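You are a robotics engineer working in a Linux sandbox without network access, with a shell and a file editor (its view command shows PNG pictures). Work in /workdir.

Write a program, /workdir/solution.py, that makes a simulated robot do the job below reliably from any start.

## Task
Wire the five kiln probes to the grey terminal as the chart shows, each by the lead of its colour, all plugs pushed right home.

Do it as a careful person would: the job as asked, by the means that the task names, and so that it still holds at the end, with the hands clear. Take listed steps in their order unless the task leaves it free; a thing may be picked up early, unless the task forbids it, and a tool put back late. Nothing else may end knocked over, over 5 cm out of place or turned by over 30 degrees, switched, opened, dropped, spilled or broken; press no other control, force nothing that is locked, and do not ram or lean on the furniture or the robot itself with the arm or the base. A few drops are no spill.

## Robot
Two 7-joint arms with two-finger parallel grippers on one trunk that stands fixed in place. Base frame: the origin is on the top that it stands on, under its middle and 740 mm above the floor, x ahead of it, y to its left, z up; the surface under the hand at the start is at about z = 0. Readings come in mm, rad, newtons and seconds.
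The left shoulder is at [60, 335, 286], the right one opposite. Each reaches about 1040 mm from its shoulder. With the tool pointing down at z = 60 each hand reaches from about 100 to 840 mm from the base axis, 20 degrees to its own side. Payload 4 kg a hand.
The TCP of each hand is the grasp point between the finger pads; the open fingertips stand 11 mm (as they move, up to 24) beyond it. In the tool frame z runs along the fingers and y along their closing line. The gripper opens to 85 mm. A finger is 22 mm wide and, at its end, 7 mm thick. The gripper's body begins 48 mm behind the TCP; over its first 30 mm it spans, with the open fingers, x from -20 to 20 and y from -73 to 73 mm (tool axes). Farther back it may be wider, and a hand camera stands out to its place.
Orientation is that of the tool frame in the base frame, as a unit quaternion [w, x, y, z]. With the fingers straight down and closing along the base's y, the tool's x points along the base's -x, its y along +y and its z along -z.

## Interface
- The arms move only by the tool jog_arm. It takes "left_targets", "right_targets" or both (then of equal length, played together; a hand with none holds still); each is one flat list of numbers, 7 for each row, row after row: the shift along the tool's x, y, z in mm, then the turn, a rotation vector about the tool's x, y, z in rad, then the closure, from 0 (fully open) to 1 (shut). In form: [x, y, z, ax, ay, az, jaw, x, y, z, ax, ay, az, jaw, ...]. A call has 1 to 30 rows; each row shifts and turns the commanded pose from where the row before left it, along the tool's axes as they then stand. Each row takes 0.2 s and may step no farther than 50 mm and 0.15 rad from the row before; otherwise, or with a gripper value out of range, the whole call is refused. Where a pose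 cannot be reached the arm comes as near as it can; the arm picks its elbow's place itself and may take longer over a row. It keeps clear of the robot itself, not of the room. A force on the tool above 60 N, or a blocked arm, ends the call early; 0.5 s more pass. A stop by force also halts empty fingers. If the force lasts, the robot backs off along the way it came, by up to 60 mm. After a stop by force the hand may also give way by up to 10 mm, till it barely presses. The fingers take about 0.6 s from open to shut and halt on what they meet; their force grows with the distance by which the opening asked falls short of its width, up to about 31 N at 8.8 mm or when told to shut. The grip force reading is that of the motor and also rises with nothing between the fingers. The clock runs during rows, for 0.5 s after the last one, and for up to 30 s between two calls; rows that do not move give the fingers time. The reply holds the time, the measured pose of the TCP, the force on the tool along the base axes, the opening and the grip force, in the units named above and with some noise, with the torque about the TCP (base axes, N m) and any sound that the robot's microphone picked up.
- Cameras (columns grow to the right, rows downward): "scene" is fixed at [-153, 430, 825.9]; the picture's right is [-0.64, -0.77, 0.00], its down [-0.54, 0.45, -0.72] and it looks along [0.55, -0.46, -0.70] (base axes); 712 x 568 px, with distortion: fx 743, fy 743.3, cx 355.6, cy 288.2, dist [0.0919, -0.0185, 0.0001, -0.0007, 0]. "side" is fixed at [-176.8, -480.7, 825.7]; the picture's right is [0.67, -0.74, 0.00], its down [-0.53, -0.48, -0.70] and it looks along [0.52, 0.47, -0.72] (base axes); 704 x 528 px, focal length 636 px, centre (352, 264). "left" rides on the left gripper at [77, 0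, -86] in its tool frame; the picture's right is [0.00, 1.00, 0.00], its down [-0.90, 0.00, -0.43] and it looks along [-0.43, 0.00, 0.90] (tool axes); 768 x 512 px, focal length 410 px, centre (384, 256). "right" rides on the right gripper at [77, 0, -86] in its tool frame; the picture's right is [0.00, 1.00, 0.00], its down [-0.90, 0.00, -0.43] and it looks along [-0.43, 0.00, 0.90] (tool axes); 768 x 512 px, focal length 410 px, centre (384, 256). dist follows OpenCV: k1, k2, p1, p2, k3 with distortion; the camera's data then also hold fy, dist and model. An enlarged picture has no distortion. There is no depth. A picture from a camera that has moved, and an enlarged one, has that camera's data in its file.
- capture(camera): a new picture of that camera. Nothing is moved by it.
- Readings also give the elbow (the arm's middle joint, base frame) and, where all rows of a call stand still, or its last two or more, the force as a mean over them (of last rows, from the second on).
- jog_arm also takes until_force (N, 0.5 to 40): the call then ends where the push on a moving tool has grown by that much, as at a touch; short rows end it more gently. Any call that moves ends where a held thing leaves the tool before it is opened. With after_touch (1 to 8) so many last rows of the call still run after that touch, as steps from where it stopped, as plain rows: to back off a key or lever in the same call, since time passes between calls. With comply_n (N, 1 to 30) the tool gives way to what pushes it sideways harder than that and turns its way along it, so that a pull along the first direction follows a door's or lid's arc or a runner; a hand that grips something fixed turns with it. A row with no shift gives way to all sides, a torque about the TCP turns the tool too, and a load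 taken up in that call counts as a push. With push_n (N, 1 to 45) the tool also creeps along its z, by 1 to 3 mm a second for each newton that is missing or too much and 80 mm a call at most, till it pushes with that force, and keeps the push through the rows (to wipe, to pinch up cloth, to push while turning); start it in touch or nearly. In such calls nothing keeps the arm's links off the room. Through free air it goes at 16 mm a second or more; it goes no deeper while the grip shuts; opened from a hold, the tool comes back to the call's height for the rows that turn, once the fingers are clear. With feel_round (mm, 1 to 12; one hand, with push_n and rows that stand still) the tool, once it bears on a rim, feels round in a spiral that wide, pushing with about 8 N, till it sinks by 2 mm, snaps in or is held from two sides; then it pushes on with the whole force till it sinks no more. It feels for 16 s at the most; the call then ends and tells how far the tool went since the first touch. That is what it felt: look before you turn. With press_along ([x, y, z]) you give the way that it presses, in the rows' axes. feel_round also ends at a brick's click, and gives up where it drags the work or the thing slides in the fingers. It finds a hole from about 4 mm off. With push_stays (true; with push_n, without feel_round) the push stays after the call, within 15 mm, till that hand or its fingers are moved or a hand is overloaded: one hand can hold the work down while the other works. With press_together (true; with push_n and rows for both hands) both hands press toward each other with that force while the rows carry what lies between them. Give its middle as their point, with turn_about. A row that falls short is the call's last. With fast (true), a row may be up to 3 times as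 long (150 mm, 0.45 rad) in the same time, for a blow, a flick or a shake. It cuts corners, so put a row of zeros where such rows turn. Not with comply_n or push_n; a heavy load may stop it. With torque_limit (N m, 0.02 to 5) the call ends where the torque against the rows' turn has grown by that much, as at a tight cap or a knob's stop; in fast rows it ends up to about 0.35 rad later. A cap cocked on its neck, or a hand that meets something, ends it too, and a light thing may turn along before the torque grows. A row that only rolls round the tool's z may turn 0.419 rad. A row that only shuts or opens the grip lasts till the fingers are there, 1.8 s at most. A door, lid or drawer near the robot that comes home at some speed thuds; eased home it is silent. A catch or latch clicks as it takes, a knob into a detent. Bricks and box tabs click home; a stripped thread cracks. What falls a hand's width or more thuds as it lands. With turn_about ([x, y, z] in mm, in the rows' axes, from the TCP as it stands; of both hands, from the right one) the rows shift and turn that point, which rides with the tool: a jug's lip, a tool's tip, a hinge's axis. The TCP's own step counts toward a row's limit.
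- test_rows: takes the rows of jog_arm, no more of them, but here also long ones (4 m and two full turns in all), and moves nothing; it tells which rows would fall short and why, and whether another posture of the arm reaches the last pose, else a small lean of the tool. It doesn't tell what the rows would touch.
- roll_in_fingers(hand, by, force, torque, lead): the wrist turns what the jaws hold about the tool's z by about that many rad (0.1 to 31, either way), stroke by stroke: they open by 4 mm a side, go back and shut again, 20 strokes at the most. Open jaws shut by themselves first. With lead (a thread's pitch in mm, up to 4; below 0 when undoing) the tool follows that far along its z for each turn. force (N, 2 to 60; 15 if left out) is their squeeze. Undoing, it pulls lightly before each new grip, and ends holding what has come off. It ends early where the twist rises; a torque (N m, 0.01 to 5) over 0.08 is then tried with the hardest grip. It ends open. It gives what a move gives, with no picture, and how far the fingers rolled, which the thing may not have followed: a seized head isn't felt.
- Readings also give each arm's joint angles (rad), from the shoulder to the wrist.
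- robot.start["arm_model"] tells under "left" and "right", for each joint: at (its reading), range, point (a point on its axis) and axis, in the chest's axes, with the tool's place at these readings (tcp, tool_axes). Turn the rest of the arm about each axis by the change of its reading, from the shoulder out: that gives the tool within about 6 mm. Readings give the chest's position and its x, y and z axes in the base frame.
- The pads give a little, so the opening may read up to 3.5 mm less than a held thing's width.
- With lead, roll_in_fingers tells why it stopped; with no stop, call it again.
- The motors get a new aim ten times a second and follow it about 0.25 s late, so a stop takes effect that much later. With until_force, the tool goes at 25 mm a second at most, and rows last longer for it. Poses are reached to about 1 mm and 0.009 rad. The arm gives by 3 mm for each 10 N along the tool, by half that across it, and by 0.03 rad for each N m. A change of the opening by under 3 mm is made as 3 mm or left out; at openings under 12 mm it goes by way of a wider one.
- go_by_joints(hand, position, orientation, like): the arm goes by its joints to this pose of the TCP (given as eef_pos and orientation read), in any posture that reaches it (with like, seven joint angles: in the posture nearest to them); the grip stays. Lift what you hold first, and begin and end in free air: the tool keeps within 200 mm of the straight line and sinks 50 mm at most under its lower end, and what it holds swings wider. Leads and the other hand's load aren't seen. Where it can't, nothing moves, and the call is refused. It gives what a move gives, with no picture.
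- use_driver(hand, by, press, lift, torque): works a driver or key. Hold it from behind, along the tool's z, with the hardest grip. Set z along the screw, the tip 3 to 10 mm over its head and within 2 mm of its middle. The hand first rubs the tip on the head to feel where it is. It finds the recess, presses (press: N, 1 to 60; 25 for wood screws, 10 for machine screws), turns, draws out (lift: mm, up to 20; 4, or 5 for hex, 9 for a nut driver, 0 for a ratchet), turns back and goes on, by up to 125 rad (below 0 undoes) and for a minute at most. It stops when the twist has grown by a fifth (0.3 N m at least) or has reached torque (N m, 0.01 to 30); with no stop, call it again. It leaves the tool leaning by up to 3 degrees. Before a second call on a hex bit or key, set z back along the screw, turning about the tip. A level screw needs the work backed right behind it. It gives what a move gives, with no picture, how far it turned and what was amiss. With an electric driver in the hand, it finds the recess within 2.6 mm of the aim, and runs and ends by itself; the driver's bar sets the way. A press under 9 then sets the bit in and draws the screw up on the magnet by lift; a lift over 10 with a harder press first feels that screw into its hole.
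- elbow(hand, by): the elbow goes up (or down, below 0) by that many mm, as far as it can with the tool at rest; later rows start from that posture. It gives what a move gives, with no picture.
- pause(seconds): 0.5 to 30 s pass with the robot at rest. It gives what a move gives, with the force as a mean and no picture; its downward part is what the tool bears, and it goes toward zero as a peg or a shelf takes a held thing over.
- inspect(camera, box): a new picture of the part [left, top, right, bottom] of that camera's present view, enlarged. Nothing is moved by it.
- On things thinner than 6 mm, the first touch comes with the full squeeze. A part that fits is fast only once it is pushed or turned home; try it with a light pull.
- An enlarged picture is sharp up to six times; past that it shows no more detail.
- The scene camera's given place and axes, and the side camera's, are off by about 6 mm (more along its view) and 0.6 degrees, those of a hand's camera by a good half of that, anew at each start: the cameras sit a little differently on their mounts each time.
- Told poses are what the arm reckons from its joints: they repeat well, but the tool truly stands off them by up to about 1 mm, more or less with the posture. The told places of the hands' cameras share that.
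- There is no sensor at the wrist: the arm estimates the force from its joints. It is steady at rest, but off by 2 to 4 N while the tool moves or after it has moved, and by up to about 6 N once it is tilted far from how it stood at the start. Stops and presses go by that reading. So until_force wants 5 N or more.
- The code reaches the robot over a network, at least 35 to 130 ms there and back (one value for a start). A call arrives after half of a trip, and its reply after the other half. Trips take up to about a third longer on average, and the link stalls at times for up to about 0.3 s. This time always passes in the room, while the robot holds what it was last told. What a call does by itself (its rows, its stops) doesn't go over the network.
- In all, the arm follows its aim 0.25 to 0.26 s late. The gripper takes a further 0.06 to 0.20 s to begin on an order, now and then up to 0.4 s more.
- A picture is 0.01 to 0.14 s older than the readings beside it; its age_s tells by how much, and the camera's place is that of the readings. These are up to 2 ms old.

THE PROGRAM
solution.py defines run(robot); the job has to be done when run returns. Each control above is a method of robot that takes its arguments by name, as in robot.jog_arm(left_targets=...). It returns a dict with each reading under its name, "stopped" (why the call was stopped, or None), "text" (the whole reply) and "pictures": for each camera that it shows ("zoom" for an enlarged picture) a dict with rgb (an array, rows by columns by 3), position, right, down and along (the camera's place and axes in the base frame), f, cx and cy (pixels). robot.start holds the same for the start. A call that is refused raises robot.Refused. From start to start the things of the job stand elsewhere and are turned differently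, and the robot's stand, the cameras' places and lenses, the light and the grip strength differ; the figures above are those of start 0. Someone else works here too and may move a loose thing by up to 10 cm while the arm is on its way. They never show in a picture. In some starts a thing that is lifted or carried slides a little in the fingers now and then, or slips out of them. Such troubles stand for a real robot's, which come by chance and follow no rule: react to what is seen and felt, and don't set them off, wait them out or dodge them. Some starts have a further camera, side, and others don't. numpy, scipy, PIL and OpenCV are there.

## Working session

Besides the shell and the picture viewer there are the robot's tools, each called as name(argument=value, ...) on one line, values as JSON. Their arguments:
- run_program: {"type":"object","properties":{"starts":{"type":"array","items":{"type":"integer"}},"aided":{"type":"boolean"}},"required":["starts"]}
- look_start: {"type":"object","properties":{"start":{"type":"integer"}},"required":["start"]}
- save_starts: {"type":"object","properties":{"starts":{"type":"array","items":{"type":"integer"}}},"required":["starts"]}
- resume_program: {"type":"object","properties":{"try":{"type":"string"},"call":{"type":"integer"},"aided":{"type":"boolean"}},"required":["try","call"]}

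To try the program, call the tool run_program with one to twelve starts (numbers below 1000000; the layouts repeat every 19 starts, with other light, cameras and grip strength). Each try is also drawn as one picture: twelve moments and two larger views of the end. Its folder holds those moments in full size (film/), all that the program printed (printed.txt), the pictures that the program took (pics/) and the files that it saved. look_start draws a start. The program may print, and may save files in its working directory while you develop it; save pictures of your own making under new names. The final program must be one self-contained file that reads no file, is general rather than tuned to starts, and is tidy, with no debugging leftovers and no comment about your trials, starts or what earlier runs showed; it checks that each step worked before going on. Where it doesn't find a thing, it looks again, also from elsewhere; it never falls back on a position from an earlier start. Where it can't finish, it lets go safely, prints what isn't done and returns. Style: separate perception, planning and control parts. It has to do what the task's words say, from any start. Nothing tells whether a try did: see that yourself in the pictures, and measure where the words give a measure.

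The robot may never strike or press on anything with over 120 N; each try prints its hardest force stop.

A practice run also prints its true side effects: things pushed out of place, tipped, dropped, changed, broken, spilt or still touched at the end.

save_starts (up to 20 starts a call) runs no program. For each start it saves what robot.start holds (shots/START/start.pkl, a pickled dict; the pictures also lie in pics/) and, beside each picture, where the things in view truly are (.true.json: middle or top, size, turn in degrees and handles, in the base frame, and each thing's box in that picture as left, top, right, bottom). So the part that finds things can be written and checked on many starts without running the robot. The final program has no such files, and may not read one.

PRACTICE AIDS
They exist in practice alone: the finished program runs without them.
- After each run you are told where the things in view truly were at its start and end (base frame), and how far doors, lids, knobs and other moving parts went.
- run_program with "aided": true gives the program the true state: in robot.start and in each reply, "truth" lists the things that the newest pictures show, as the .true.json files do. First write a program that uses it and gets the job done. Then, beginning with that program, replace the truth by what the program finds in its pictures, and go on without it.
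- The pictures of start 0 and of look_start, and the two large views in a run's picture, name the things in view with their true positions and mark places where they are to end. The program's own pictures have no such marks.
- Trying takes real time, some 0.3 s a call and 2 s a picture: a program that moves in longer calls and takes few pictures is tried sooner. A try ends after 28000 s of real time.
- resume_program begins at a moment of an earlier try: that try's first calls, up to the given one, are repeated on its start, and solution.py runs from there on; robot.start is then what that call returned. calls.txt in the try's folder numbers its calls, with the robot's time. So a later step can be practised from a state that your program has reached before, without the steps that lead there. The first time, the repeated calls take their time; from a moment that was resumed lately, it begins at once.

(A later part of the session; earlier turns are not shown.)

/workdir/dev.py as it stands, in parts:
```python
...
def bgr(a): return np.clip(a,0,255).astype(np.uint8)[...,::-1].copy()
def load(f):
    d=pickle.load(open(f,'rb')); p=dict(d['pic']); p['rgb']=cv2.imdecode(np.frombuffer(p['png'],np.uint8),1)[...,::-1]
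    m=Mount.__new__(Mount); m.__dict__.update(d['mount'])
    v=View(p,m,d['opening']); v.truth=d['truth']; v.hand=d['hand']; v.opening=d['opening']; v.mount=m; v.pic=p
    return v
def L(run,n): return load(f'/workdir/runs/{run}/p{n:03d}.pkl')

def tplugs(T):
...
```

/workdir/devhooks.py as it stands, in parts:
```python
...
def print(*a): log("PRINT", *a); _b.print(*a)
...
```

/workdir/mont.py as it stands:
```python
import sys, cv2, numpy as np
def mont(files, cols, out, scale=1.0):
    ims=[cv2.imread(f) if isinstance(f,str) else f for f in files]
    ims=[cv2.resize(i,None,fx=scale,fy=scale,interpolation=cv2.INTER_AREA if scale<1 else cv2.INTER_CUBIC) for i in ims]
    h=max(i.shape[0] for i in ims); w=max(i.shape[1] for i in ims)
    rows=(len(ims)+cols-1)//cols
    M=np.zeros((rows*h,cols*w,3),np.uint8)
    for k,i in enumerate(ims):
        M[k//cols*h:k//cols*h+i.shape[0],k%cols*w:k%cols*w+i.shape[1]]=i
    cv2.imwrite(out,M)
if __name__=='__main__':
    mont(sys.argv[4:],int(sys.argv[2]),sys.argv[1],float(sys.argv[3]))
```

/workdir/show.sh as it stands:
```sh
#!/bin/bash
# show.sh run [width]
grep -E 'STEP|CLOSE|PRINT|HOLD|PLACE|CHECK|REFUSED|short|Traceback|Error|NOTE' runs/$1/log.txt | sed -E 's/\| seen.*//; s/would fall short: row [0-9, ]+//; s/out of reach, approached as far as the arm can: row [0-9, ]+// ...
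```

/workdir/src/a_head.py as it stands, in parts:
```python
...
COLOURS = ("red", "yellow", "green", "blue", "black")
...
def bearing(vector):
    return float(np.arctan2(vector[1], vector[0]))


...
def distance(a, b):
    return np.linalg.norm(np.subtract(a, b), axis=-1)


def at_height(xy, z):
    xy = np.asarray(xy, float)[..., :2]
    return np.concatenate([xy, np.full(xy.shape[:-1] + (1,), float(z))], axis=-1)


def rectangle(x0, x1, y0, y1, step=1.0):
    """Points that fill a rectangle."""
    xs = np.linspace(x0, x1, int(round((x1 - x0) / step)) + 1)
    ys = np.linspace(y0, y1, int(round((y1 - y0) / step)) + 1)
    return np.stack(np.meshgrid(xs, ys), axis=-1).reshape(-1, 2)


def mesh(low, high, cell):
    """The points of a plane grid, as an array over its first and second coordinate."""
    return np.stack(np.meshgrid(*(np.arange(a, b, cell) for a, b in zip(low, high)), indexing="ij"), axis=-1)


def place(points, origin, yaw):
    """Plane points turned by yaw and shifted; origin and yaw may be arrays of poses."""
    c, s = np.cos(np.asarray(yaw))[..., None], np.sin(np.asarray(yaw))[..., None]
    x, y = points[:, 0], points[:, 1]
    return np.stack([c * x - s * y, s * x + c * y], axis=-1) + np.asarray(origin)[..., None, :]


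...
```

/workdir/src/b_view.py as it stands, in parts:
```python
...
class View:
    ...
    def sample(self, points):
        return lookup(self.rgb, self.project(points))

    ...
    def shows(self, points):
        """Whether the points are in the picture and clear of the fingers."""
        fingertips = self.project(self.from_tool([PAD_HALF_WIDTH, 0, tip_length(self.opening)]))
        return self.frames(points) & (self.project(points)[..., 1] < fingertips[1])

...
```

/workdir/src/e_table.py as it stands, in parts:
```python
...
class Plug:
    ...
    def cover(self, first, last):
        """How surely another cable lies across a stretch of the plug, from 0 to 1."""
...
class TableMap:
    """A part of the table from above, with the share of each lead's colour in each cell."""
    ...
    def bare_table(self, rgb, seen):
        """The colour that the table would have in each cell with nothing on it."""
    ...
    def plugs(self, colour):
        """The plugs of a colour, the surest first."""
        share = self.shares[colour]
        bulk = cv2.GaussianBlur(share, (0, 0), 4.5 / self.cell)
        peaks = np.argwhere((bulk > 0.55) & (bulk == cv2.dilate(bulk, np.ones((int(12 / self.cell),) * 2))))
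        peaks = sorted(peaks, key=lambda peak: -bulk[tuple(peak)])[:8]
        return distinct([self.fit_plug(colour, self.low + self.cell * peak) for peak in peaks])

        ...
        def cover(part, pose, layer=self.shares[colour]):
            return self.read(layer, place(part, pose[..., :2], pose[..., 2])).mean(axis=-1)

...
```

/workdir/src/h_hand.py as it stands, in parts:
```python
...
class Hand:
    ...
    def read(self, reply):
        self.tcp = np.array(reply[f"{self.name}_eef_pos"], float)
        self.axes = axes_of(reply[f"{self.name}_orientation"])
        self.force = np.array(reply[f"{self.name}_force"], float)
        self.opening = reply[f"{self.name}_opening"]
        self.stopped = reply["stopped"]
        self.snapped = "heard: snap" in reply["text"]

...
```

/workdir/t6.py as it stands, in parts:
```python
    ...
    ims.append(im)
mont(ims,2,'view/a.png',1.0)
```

```bash
cd /workdir && sed -n '/^\[ 114.2/,/^\[ 130/p' runs/008_start22/log.txt | cut -c1-260 | head -16; ./show.sh 008_start23 170 | grep -v -E 'other arm|jog|test_rows'
```

```text
[ 114.2   152] #80   jog l 11  [311.1, 389.9, 419.5] yaw -0.2 pitch -0.1 F [2.1, 0.7, 0.5] op 85.1 0.0  
[ 114.2   152] #80   jog r 11  [264.4, -9.1, 127.8] yaw -82.8 pitch 1.0 F [0.1, 1.6, 2.0] op 85.1 0.1  
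[ 114.2   154] #81 PIC p027 capture {'camera': 'right'}
[ 114.2   154] CLOSE [267.71 -23.05] yaw -81 score 0.92 TRUE red plug [267.0, -19.0, 8.0] rel [ -8.1   1.8 119.9] tilt 90
[ 116.0   155] #82   jog r 4  [264.3, -6.0, 45.6] yaw -80.5 pitch -0.2 F [-0.3, 2.6, 2.1] op 23.5 0.1  
[ 117.6   158] #83   jog r 5 {'until_force': 6} [267.0, -5.9, 28.5] yaw -80.6 pitch -0.5 F [0.8, 0.7, 6.5] op 23.5 0.1  
[ 119.3   161] #84   jog r 1  [268.2, -6.7, 28.3] yaw -80.5 pitch -0.3 F [1.7, 1.1, 4.5] op 14.3 27.5 stopped in row 1 (right hand): the held thing left the tool; the commanded pose is now the measured one 
[ 120.9   166] #85   jog r 6  [267.2, 16.0, 52.0] yaw -80.3 pitch 0.4 F [5.8, 0.8, 3.8] op 14.8 26.3 stopped in row 3 (right hand): the held thing left the tool; the commanded pose is now the measured one 
[ 120.9   166] PRINT red plug: the arm didn't get there
[ 122.0   169] #86   jog r 2  [230.9, 16.3, 51.7] yaw -80.5 pitch 0.2 F [-1.0, 0.5, 0.3] op 14.8 27.9  
[ 123.0   171] #87   jog r 2  [234.8, 16.3, 60.2] yaw -80.5 pitch -0.3 F [-1.3, 0.7, 0.3] op 14.8 27.9  
[ 125.6   176] #88   jog r 9 {'until_force': 6} [234.5, 16.3, 32.8] yaw -80.3 pitch -0.2 F [-2.3, 2.0, 1.4] op 14.8 27.7 stopped in row 9 (right hand): the force on the tool changed by as much as was asked; the commanded pose now lies on the row's line, as far
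[ 126.5   177] #89   jog r 1  [234.4, 16.1, 34.1] yaw -80.3 pitch -0.2 F [-2.3, 1.8, 1.1] op 14.8 28.1  
[ 127.5   179] #90   jog r 1  [234.4, 16.2, 34.1] yaw -80.3 pitch -0.2 F [-2.2, 1.8, 1.3] op 26.3 0.0  
[ 131.1   181] #91   jog l 14  [284.7, 200.0, 439.8] yaw -0.1 pitch -10.0 F [1.1, 0.7, 3.4] op 85.1 0.1  
[ 131.1   181] #91   jog r 14  [285.8, -198.9, 440.9] yaw -0.1 pitch -9.9 F [-0.4, 2.1, 1.2] op 26.3 0.1  
[  30.0    43] STEP right red barrel at [ 340. -329.] yaw -90 turn 0 pitch 0 aside 0 -> [459. -47.] cost -1.64 
[  34.4    48] PRINT red plug: something is in the fingers' way
[  37.6    55] STEP right red barrel at [ 340. -329.] yaw -90 turn 0 pitch 0 aside 0 -> [459. -47.] cost -0.14 
[  41.9    59] CLOSE [ 340.5  -331.44] yaw -90 score 0.94 TRUE red plug [340.0, -325.0, 7.0] rel [-13.    1.8 122.4] tilt 90
[  51.4    70] HOLD 16.7 20.6 0.4 sup 0.66
[  63.7    86] STEP left red barrel at [352. 277.] yaw 43 turn 0 pitch 0 aside 0 -> [461. 253.] cost -0.64 
[  68.1    88] CLOSE [350.39 274.73] yaw 43 score 1.00 TRUE red plug [347.0, 271.0, 8.0] rel [ -8.1  -0.4 121.7] tilt 90
[  76.5    98] HOLD 17.6 20.4 0.9 sup 0.57
[  88.3   113] STEP right green ends at [ 416. -404.] yaw -80 turn 90 pitch 0 aside 0 -> None cost -0.04 
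[  95.2   117] CLOSE [ 415.46 -403.12] yaw -81 score 1.00 TRUE green plug [416.0, -398.0, 7.0] rel [ -2.   -8.4 122.4] tilt 90
[ 101.5   123] PLACE [ 340.46 -418.12] yaw -81
[ 111.4   136] STEP right green barrel at [ 340. -419.] yaw -79 turn 0 pitch 0 aside 0 -> [459.   2.] cost 0.46 
[ 115.4   140] CLOSE [ 341.35 -421.14] yaw -78 score 0.86 TRUE green plug [340.0, -415.0, 8.0] rel [-10.9   1.7 123.4] tilt 90
[ 124.8   150] PRINT green plug: the arm didn't get there
[ 132.8   162] STEP right black ends at [ 444. -285.] yaw -68 turn -90 pitch -20 aside -5 -> None cost 0.55 
[ 138.8   166] PRINT black plug: something is in the fingers' way
[ 143.9   173] STEP left green ends at [425.  95.] yaw 76 turn -90 pitch 0 aside 5 -> None cost 0.75 
[ 147.4   176] CLOSE [426.44  92.97] yaw 77 score 1.00 TRUE green plug [425.0, 88.0, 8.0] rel [ -5.7   7.9 121.8] tilt 90
[ 153.5   183] PLACE [261.44 137.97] yaw 77
[ 163.7   203] STEP left green barrel at [352.  30.] yaw 65 turn 0 pitch 0 aside 0 -> [459.   2.] cost -0.27 
[ 167.6   207] CLOSE [353.09  29.94] yaw 63 score 0.84 TRUE green plug [351.0, 24.0, 8.0] rel [-10.8  -2.8 122.2] tilt 87
[ 177.8   228] HOLD 19.1 21.6 0.5 sup 0.44
[ 189.9   246] STEP left green barrel at [262. 143.] yaw 142 turn 0 pitch 0 aside 0 -> [460. 102.] cost -0.24 
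[ 195.6   250] CLOSE [261.47 138.86] yaw 142 score 0.99 TRUE green plug [267.0, 137.0, 8.0] rel [ -8.8   1.  122.3] tilt 90
[ 206.9   267] HOLD 18.2 21.3 0.7 sup 0.54
[ 219.0   282] STEP left blue barrel at [185. 114.] yaw 99 turn 0 pitch 0 aside 0 -> [ 459. -149.] cost 1.10 
[ 223.5   285] CLOSE [184.73 111.36] yaw 99 score 1.00 TRUE blue plug [187.0, 106.0, 7.0] rel [ -8.3   0.3 123.3] tilt 90
[ 233.5   300] HOLD 19.2 20.6 1.4 sup 0.56
[ 245.7   317] STEP right black ends at [ 442. -279.] yaw -68 turn -90 pitch -20 aside -5 -> None cost 2.06 
[ 251.9   320] PRINT black plug: something is in the fingers' way
[ 256.9   330] STEP left black ends at [ 438. -272.] yaw -72 turn -90 pitch -40 aside -5 -> None cost 1.11 
[ 265.9   336] PRINT black plug: the plug isn't there
[ 272.1   346] STEP right blue pin at [ 280. -458.] yaw -59 turn 0 pitch 0 aside 0 -> None cost 3.02 
[ 276.9   349] CLOSE [ 281.22 -458.27] yaw -57 score 1.00 TRUE blue plug [278.0, -453.0, 8.0] rel [ 20.    0.9 122.2] tilt 90
[ 284.1   356] PLACE [ 319.05 -472.17] yaw -82
[ 293.8   370] STEP right blue barrel at [ 320. -473.] yaw -67 turn 0 pitch 0 aside 0 -> [ 459. -420.] cost -0.44 
[ 297.2   374] CLOSE [ 321.36 -474.8 ] yaw -66 score 1.00 TRUE blue plug [319.0, -469.0, 7.0] rel [-13.6   0.6 122.1] tilt 90
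[ 306.2   386] HOLD 16.7 20.5 0.3 sup 0.65
[ 318.3   410] STEP right black ends at [ 442. -279.] yaw -69 turn -90 pitch -20 aside -5 -> None cost 3.56 
[ 324.4   415] CLOSE [ 445.18 -286.67] yaw -68 score 0.53 TRUE black plug [443.0, -282.0, 8.0] rel [-32.   18.3 118.2] tilt 90
[ 332.4   424] PLACE [ 340.18 -331.67] yaw -93
[ 346.3   440] STEP right black barrel at [ 337. -333.] yaw -90 turn 0 pitch 0 aside 0 -> [ 459. -315.] cost -1.54 
[ 350.9   445] CLOSE [ 344.93 -325.39] yaw -84 score 0.51 TRUE black plug [338.0, -329.0, 8.0] rel [-12.7  -3.2 121.9] tilt 90
[ 358.9   453] PRINT black plug: the fingers missed the plug
[ 364.1   460] STEP right black barrel at [ 342. -332.] yaw -86 turn 0 pitch 0 aside 0 -> [ 459. -315.] cost -0.02 
[ 368.1   463] CLOSE [ 349.8  -332.36] yaw -85 score 0.53 TRUE black plug [342.0, -329.0, 8.0] rel [-13.4   1.6 122.2] tilt 90
[ 374.4   469] PRINT black plug: the fingers missed the plug
[ 379.4   476] STEP right black barrel at [ 341. -333.] yaw -86 turn 0 pitch 0 aside 0 -> [ 459. -315.] cost 1.45 
[ 383.5   478] CLOSE [ 348.63 -325.34] yaw -79 score 0.59 TRUE black plug [342.0, -329.0, 7.0] rel [-12.5   1.8 123.4] tilt 90
[ 390.4   484] PRINT black plug: the fingers missed the plug
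[ 395.2   490] STEP left black ends at [409. 185.] yaw 91 turn -90 pitch 0 aside 0 -> None cost 2.15 
[ 398.5   493] CLOSE [408.9  182.73] yaw 93 score 0.78 TRUE black plug [409.0, 176.0, 8.0] rel [  0.4   6.3 122.8] tilt 90
[ 404.7   500] PLACE [318.9  152.73] yaw 93
[ 413.3   513] STEP left black barrel at [312. 155.] yaw 96 turn 0 pitch 0 aside 0 -> [ 459. -199.] cost 0.45 
[ 417.4   516] CLOSE [311.56 151.38] yaw 95 score 0.93 TRUE black plug [313.0, 147.0, 7.0] rel [-10.1  -0.3 123.2] tilt 90
[ 427.2   535] HOLD 19.8 21.7 0.7 sup 0.60
[ 440.4   562] STEP right black barrel at [ 316. -320.] yaw -118 turn 0 pitch 0 aside 0 -> [ 459. -315.] cost -0.59 
[ 445.2   566] CLOSE [ 318.04 -321.11] yaw -120 score 0.70 TRUE black plug [319.0, -317.0, 8.0] rel [-11.    0.8 122.5] tilt 90
[ 455.8   586] HOLD 20.2 20.4 1.2 sup 0.66
[ 467.7   616] STEP right yellow barrel at [179. 215.] yaw 89 turn 0 pitch 0 aside 0 -> [459. -97.] cost 6.35 
[ 477.3   623] CLOSE [176.8  211.94] yaw 90 score 0.94 TRUE yellow plug [178.0, 206.0, 8.0] rel [ -8.4  -2.9 122.5] tilt 90
[ 492.2   649] HOLD 17.2 19.7 0.5 sup 0.56
[ 511.0   691] STEP left yellow barrel at [ 207. -344.] yaw -68 turn 180 pitch 0 aside 0 -> None cost 3.09 
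[ 516.0   695] CLOSE [ 207.61 -345.12] yaw -67 score 1.00 TRUE yellow plug [207.0, -341.0, 8.0] rel [ 14.9  -2.9 123.1] tilt 90
[ 522.1   701] PLACE [ 332.98 -262.04] yaw -92
[ 531.1   734] STEP left yellow ends at [ 333. -270.] yaw -43 turn 90 pitch -20 aside 0 -> None cost 9.46 
[ 535.3   737] CLOSE [ 334.23 -270.33] yaw -42 score 0.97 TRUE yellow plug [331.0, -267.0, 8.0] rel [-35.9 -12.  117.4] tilt 87
[ 541.6   748] PLACE [ 304.23 -150.33] yaw -42
[ 551.4   763] STEP right yellow barrel at [ 306. -146.] yaw -34 turn 0 pitch 0 aside 0 -> [460. 177.] cost 0.30 
[ 554.6   766] CLOSE [ 307.19 -147.92] yaw -35 score 1.00 TRUE yellow plug [302.0, -145.0, 7.0] rel [-1.270e+01 -1.000e-01  1.236e+02] tilt 90
[ 563.9   778] HOLD 17.6 20.4 0.2 sup 0.62
[ 578.5   794] CHECK left [('red', np.float64(28.5)), ('yellow', np.float64(29.0)), ('green', np.float64(29.0)), ('red', np.float64(29.5)), ('green', np.float64(29.5))]
[ 578.5   795] CHECK right [('blue', np.float64(30.0)), ('black', np.float64(29.5)), ('yellow', np.float64(30.5)), ('blue', np.float64(30.0)), ('black', np.float64(29.5))
[ 578.5   795] PRINT All five probes are wired.
```

```bash
cd /workdir && cat > sv.py <<'E'
# sv.py run n n n ... : montage of saved pictures (upright)
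import sys
from dev import *
run=sys.argv[1]; ims=[]
for a in sys.argv[2:]:
    r,n=(a.split(':') if ':' in a else (run,a))
    v=L(r,int(n)); im=bgr(v.rgb)[::-1,::-1].copy()
    k=min(640/im.shape[1],520/im.shape[0]); im=cv2.resize(im,None,fx=k,fy=k,interpolation=cv2.INTER_AREA)
    cv2.putText(im,a,(5,20),0,0.6,(255,0,255),2); ims.append(im)
mont(ims,3 if len(ims)!=4 else 2,'view/a.png',1.0)
E
grep -B3 -E 'PRINT red|HOLD 22.3|HOLD 15.8|HOLD 17.1' runs/008_start22/log.txt | grep PIC | cut -c1-80;  grep -B6 -E 'PRINT (red|black)' runs/008_start23/log.txt | grep PIC | cut -c1-80
```

```text
[ 107.0   146] #75 PIC p024 capture {'camera': 'right'}
[ 157.8   219] #105 PIC p031 inspect {'camera': 'left', 'box': [302, 212, 468, 4
[ 197.3   279] #128 PIC p035 inspect {'camera': 'left', 'box': [298, 214, 464, 4
[ 438.6   822] #333 PIC p073 inspect {'camera': 'right', 'box': [306, 224, 462, 
[  30.0    40] #16 PIC p010 capture {'camera': 'left'}
[  30.0    42] #17 PIC p011 capture {'camera': 'right'}
[  34.4    48] #20 PIC p012 capture {'camera': 'right'}
[ 132.8   160] #88 PIC p027 capture {'camera': 'left'}
[ 132.8   161] #89 PIC p028 capture {'camera': 'right'}
[ 138.8   166] #92 PIC p029 capture {'camera': 'right'}
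[ 251.9   320] #172 PIC p047 capture {'camera': 'right'}
[ 265.9   336] #182 PIC p050 capture {'camera': 'left'}
```

```bash
cd /workdir && grep -B3 -E 'CLOSE \[ 344.93|CLOSE \[ 349.8' runs/008_start23/log.txt | grep PIC; sed -n '/^\[ 115.4/,/^\[ 130/p' runs/008_start23/log.txt | cut -c1-260 | head -10;  sed -n '/^\[ 350.9/,/^\[ 360/p' runs/008_start23/log.txt | cut -c1-260 | head -8; python3 sv.py 008_start22 27 31 73 008_start23:12 008_start23:29 008_start23:47 008_start23:50 008_start23:63 008_start23:66
```

```text
[ 350.9   445] #243 PIC p063 capture {'camera': 'right'}
[ 368.1   463] #255 PIC p066 capture {'camera': 'right'}
[ 115.4   138] #76   jog l 11  [310.9, 389.8, 420.0] yaw -0.0 pitch 0.1 F [0.2, 0.3, 1.1] op 85.0 0.1  
[ 115.4   138] #76   jog r 11  [336.2, -403.9, 131.3] yaw -78.9 pitch 0.3 F [0.5, -1.8, 0.1] op 85.0 0.0  
[ 115.4   140] #77 PIC p026 capture {'camera': 'right'}
[ 115.4   140] CLOSE [ 341.35 -421.14] yaw -78 score 0.86 TRUE green plug [340.0, -415.0, 8.0] rel [-10.9   1.7 123.4] tilt 90
[ 117.1   140] #78   jog r 4  [338.4, -404.6, 44.4] yaw -78.4 pitch -0.1 F [1.9, 0.3, -1.1] op 23.8 0.0  
[ 118.7   141] #79   jog r 5 {'until_force': 6} [337.9, -404.3, 26.8] yaw -78.3 pitch 0.0 F [-0.9, 0.4, -1.0] op 23.8 0.1  
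[ 119.7   142] #80   jog r 1  [338.1, -404.4, 26.9] yaw -78.3 pitch 0.0 F [-0.8, -0.1, -1.1] op 14.8 39.4  
[ 121.5   145] #81   jog r 6  [332.6, -380.5, 130.1] yaw -78.4 pitch -0.2 F [1.7, -0.4, 0.5] op 14.8 40.0  
[ 124.8   150] #82   jog r 15  [389.2, -39.4, 130.0] yaw -8.8 pitch 0.2 F [0.7, -0.6, 0.3] op 14.8 40.0  ['right hand out of reach, approached as far as the arm can: row 12 (row 12: joint 1 at its end (1 is at the shoulder); short by 13.0 mm and 0.052 rad)']
[ 124.8   150] PRINT green plug: the arm didn't get there
[ 350.9   443] #242   jog l 12  [309.2, 390.0, 419.6] yaw 0.1 pitch -0.1 F [-0.1, 0.0, 1.2] op 84.6 0.1  
[ 350.9   443] #242   jog r 12  [340.7, -316.1, 129.9] yaw -90.0 pitch 0.1 F [1.3, 0.8, 0.0] op 85.0 0.1  
[ 350.9   445] #243 PIC p063 capture {'camera': 'right'}
[ 350.9   445] CLOSE [ 344.93 -325.39] yaw -84 score 0.51 TRUE black plug [338.0, -329.0, 8.0] rel [-12.7  -3.2 121.9] tilt 90
[ 352.7   446] #244   jog r 4  [342.5, -307.6, 45.3] yaw -84.0 pitch 0.1 F [0.0, -1.3, -0.2] op 23.8 0.2  
[ 354.3   447] #245   jog r 5 {'until_force': 6} [342.8, -308.2, 34.2] yaw -84.0 pitch 0.1 F [-0.5, -1.7, -1.4] op 23.8 0.1 stopped in row 5 (right hand): the force on the tool changed by as much as was asked; the commanded pose now lies on the row's line, as 
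[ 355.9   449] #246   jog r 1  [342.3, -308.1, 36.0] yaw -84.0 pitch 0.1 F [0.7, -1.9, -1.2] op 23.8 0.1  
[ 357.2   451] #247   jog r 1  [342.8, -308.2, 38.2] yaw -84.0 pitch 0.2 F [-2.0, -3.3, 6.9] op 0.0 29.5  
```

View /workdir/view/a.png

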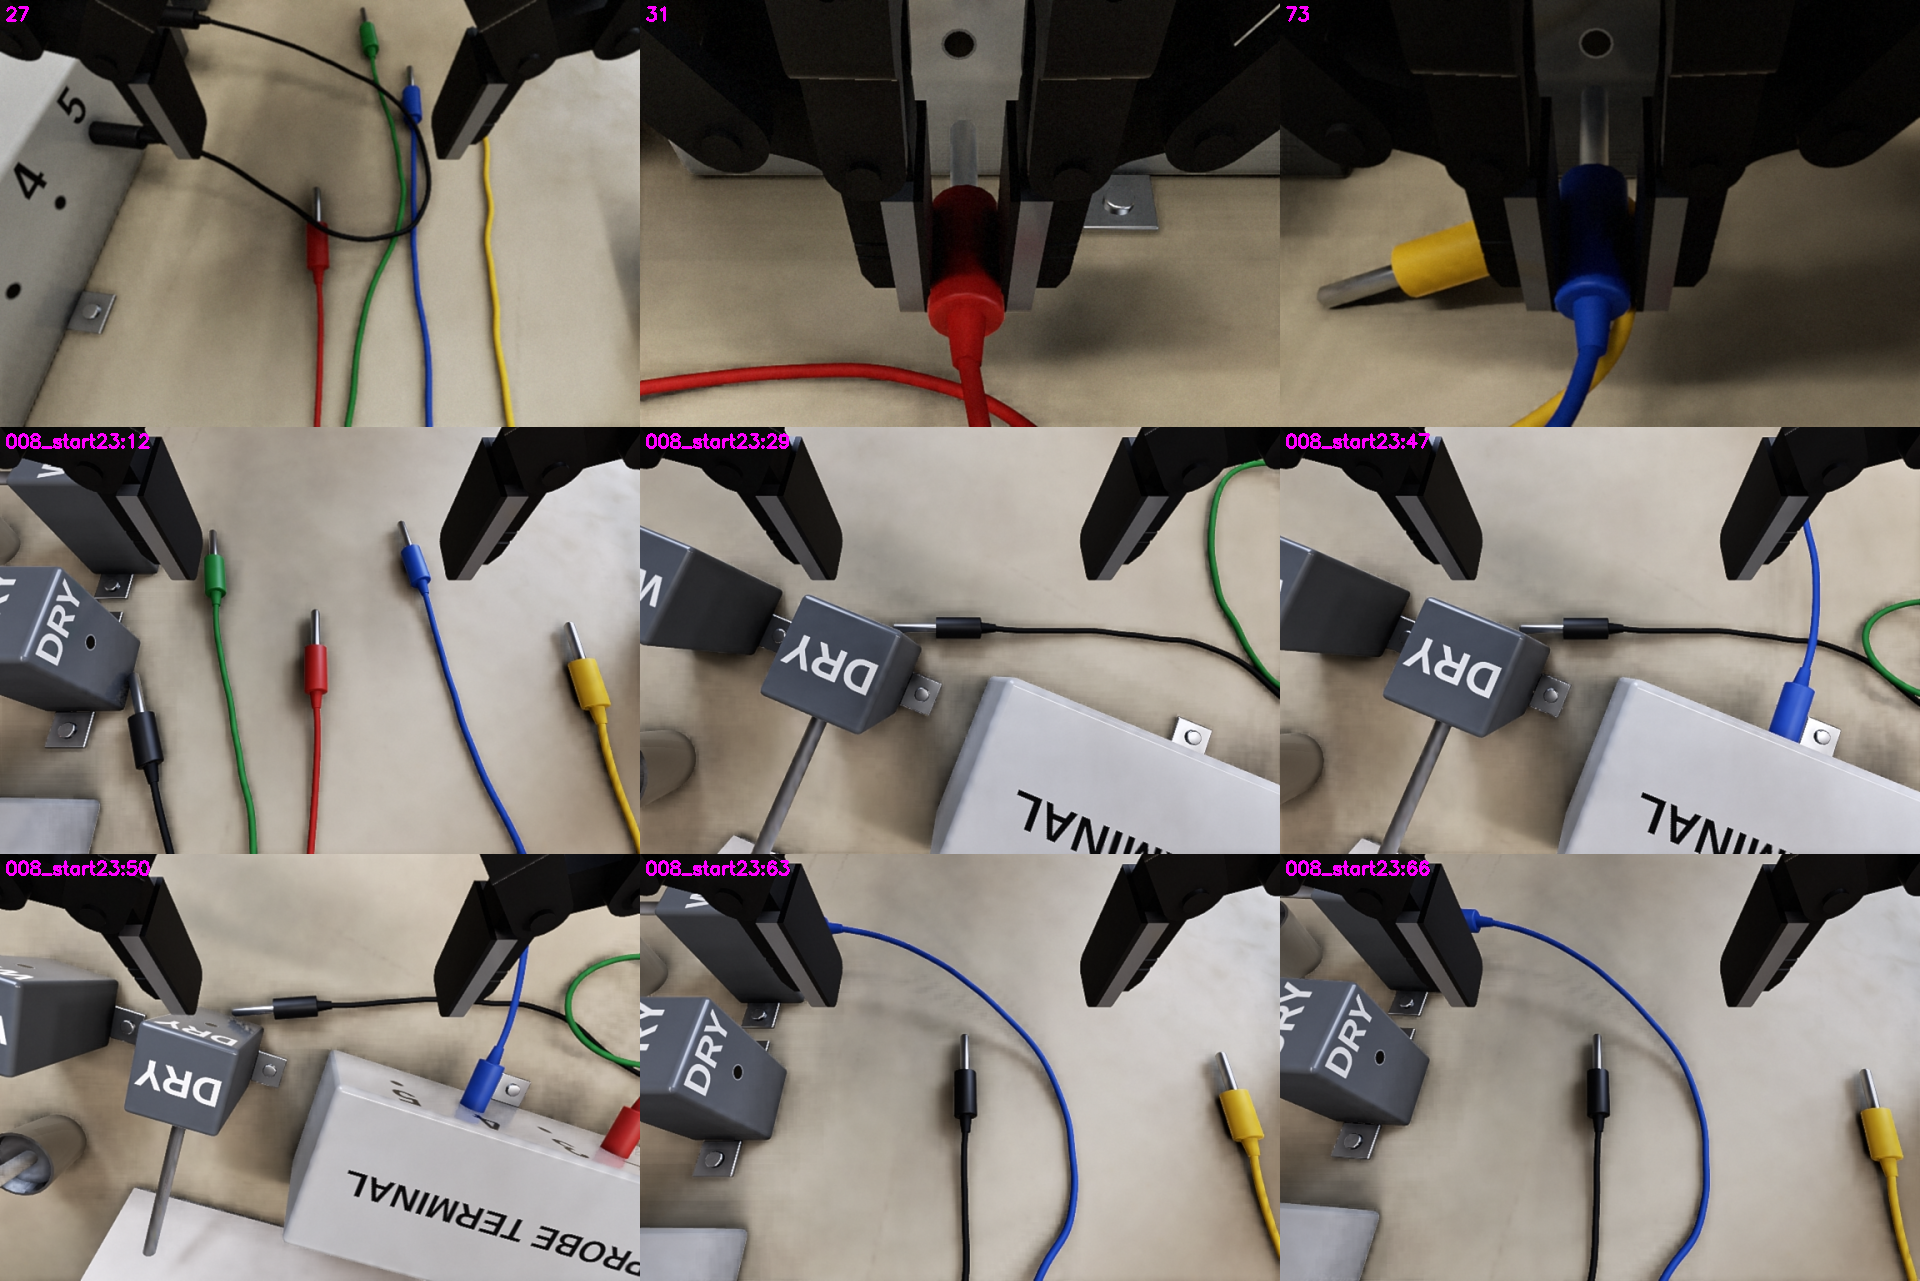

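```bash
cd /workdir && cat > t7.py <<'E'
import sys
from dev import *
PAL=np.array([(0,0,255),(0,220,220),(0,200,0),(255,80,0),(160,160,160)],np.float32)
def showmap(v,mid,half=60,cell=0.5,k=1.5):
    T=TableMap(v,mid-100,mid+100,cell)
    pts=at_height(mesh(mid-100,mid+100,cell),7.5)
    a=bgr(v.sample(pts)); b=np.clip(np.stack([T.shares[c] for c in COLOURS],-1)@PAL,0,255).astype(np.uint8)
    P=[p for c in COLOURS for p in T.plugs(c)]
    for p in P:
        q=place(np.array([(0,7.5),(0,-7.5),(-30,-7.5),(-30,7.5),(0,7.5),(0,0),(30,0)]),p.xy,p.yaw)
        for im in (a,b): cv2.polylines(im,[((q-T.low)/cell*16)[:,::-1].astype(np.int32)],False,(255,0,255),1,cv2.LINE_AA,4)
        print('  ',p.colour,p.xy.round(1),round(np.degrees(p.yaw)),round(p.score,2),'cover %.2f'%p.cover(-32,-2))
    c=int((100-half)/cell); return cv2.resize(np.hstack([a[c:-c,c:-c][::-1,::-1],b[c:-c,c:-c][::-1,::-1]]),None,fx=k,fy=k)
if __name__=='__main__':
    ims=[]
    for r,n,m in (('008_start23',12,(340,-315)),('008_start23',29,(440,-271)),('008_start23',63,(338,-320)),('008_start23',66,(342,-320)),('008_start22',27,(266,-9)),('008_start0',20,(425,220))):
        print(r,n); ims.append(showmap(L(r,n),np.array(m,float)))
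    mont(ims,2,'view/a.png')
E
python3 t7.py
```

```text
008_start23 12
   red [ 340.5 -331.5] -90 0.94 cover 0.00
   black [ 343.5 -348.9] -105 0.36 cover 0.39
008_start23 29
   black [ 444.9 -287.9] -67 0.84 cover 0.00
008_start23 63
   black [ 345.  -326.4] -84 0.51 cover 0.00
008_start23 66
   black [ 349.4 -325.4] -81 0.59 cover 0.00
008_start22 27
   red [267.8 -23.8] -81 0.93 cover 0.10
   black [255.3 -22.4] 156 0.39 cover 0.35
008_start0 20
   red [464.  199.1] -97 0.68 cover 0.00
   red [466.2 278.3] 92 0.4 cover 0.00
   black [425.5 233.8] 88 0.81 cover 0.00
```

View /workdir/view/a.png

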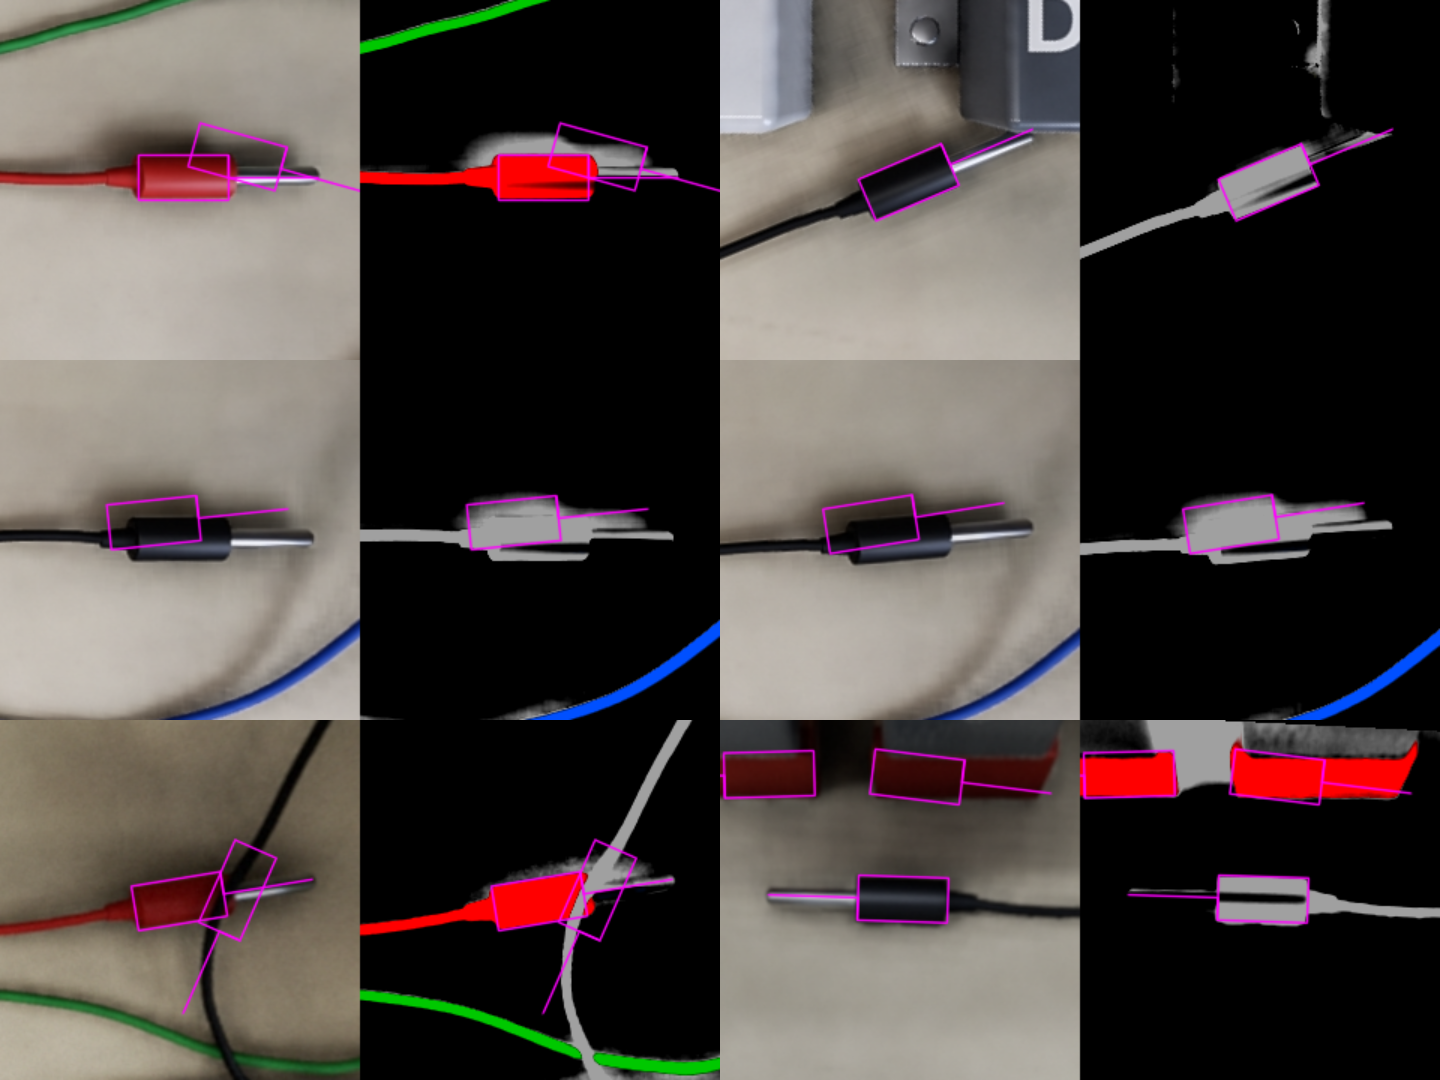

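```bash
cd /workdir && cat > t8.py <<'E'
from dev import *
import glob
import sys
B=[];S=[];C=[]
for f in sorted(glob.glob('runs/00[78]_*/p*.pkl')):
    d=pickle.load(open(f,'rb'))
    if d['pic']['f']>500 or not d['truth']: continue
    v=load(f)
    close=v.origin[2]<300
    if not close and np.random.rand()>0.3: continue
    for col,c,dr in tplugs(v.truth):
        if c[2]>9 or not v.shows(c) or (close and distance(c[:2],v.tcp[:2])>60) or c[0]>400: continue
        T=TableMap.__new__(TableMap); T.cell=0.5; T.low=c[:2]-60
        pts=at_height(mesh(c[:2]-60,c[:2]+60,0.5),7.5); rgb=v.sample(pts); seen=v.shows(pts)
        tint=(rgb/T.bare_table(rgb,seen)).astype(np.float32)
        yaw=bearing(dr)
        if col=='black': B.append((close,T.read(tint,place(rectangle(-20,0,-5,5,1),c[:2],yaw))))
        else:
            s=T.read(tint,place(np.vstack([rectangle(-22,2,10,16,1),rectangle(-22,2,-16,-10,1)]),c[:2],yaw)); S.append((close,s))
pickle.dump((B,S),open('view/bs.pkl','wb'))
im=np.full((500,1400,3),255,np.uint8)
for k,close in enumerate((True,False)):
  for D,colr in ((S,(0,128,255)),(B,(0,0,0))):
    X=np.vstack([s for c,s in D if c==close]); X=X[np.random.rand(len(X))<12000/len(X)]
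    lv=X.mean(1); b=(X[:,2]-X[:,0])/(lv+0.1)
    for x,y in zip(lv,b):
        if 0<x<1.1 and abs(y)<0.6: im[int(250-y*400),int(700*k+x*600)]=colr
  for g in np.arange(0,1.1,.1): cv2.line(im,(int(700*k+g*600),245),(int(700*k+g*600),255),(255,0,0))
  for g in np.arange(-.5,.6,.1): cv2.line(im,(700*k,int(250-g*400)),(700*k+10,int(250-g*400)),(255,0,0))
cv2.imwrite('view/a.png',im); print(len(B),len(S))
E
python3 t8.py
```

```text
49 272
```

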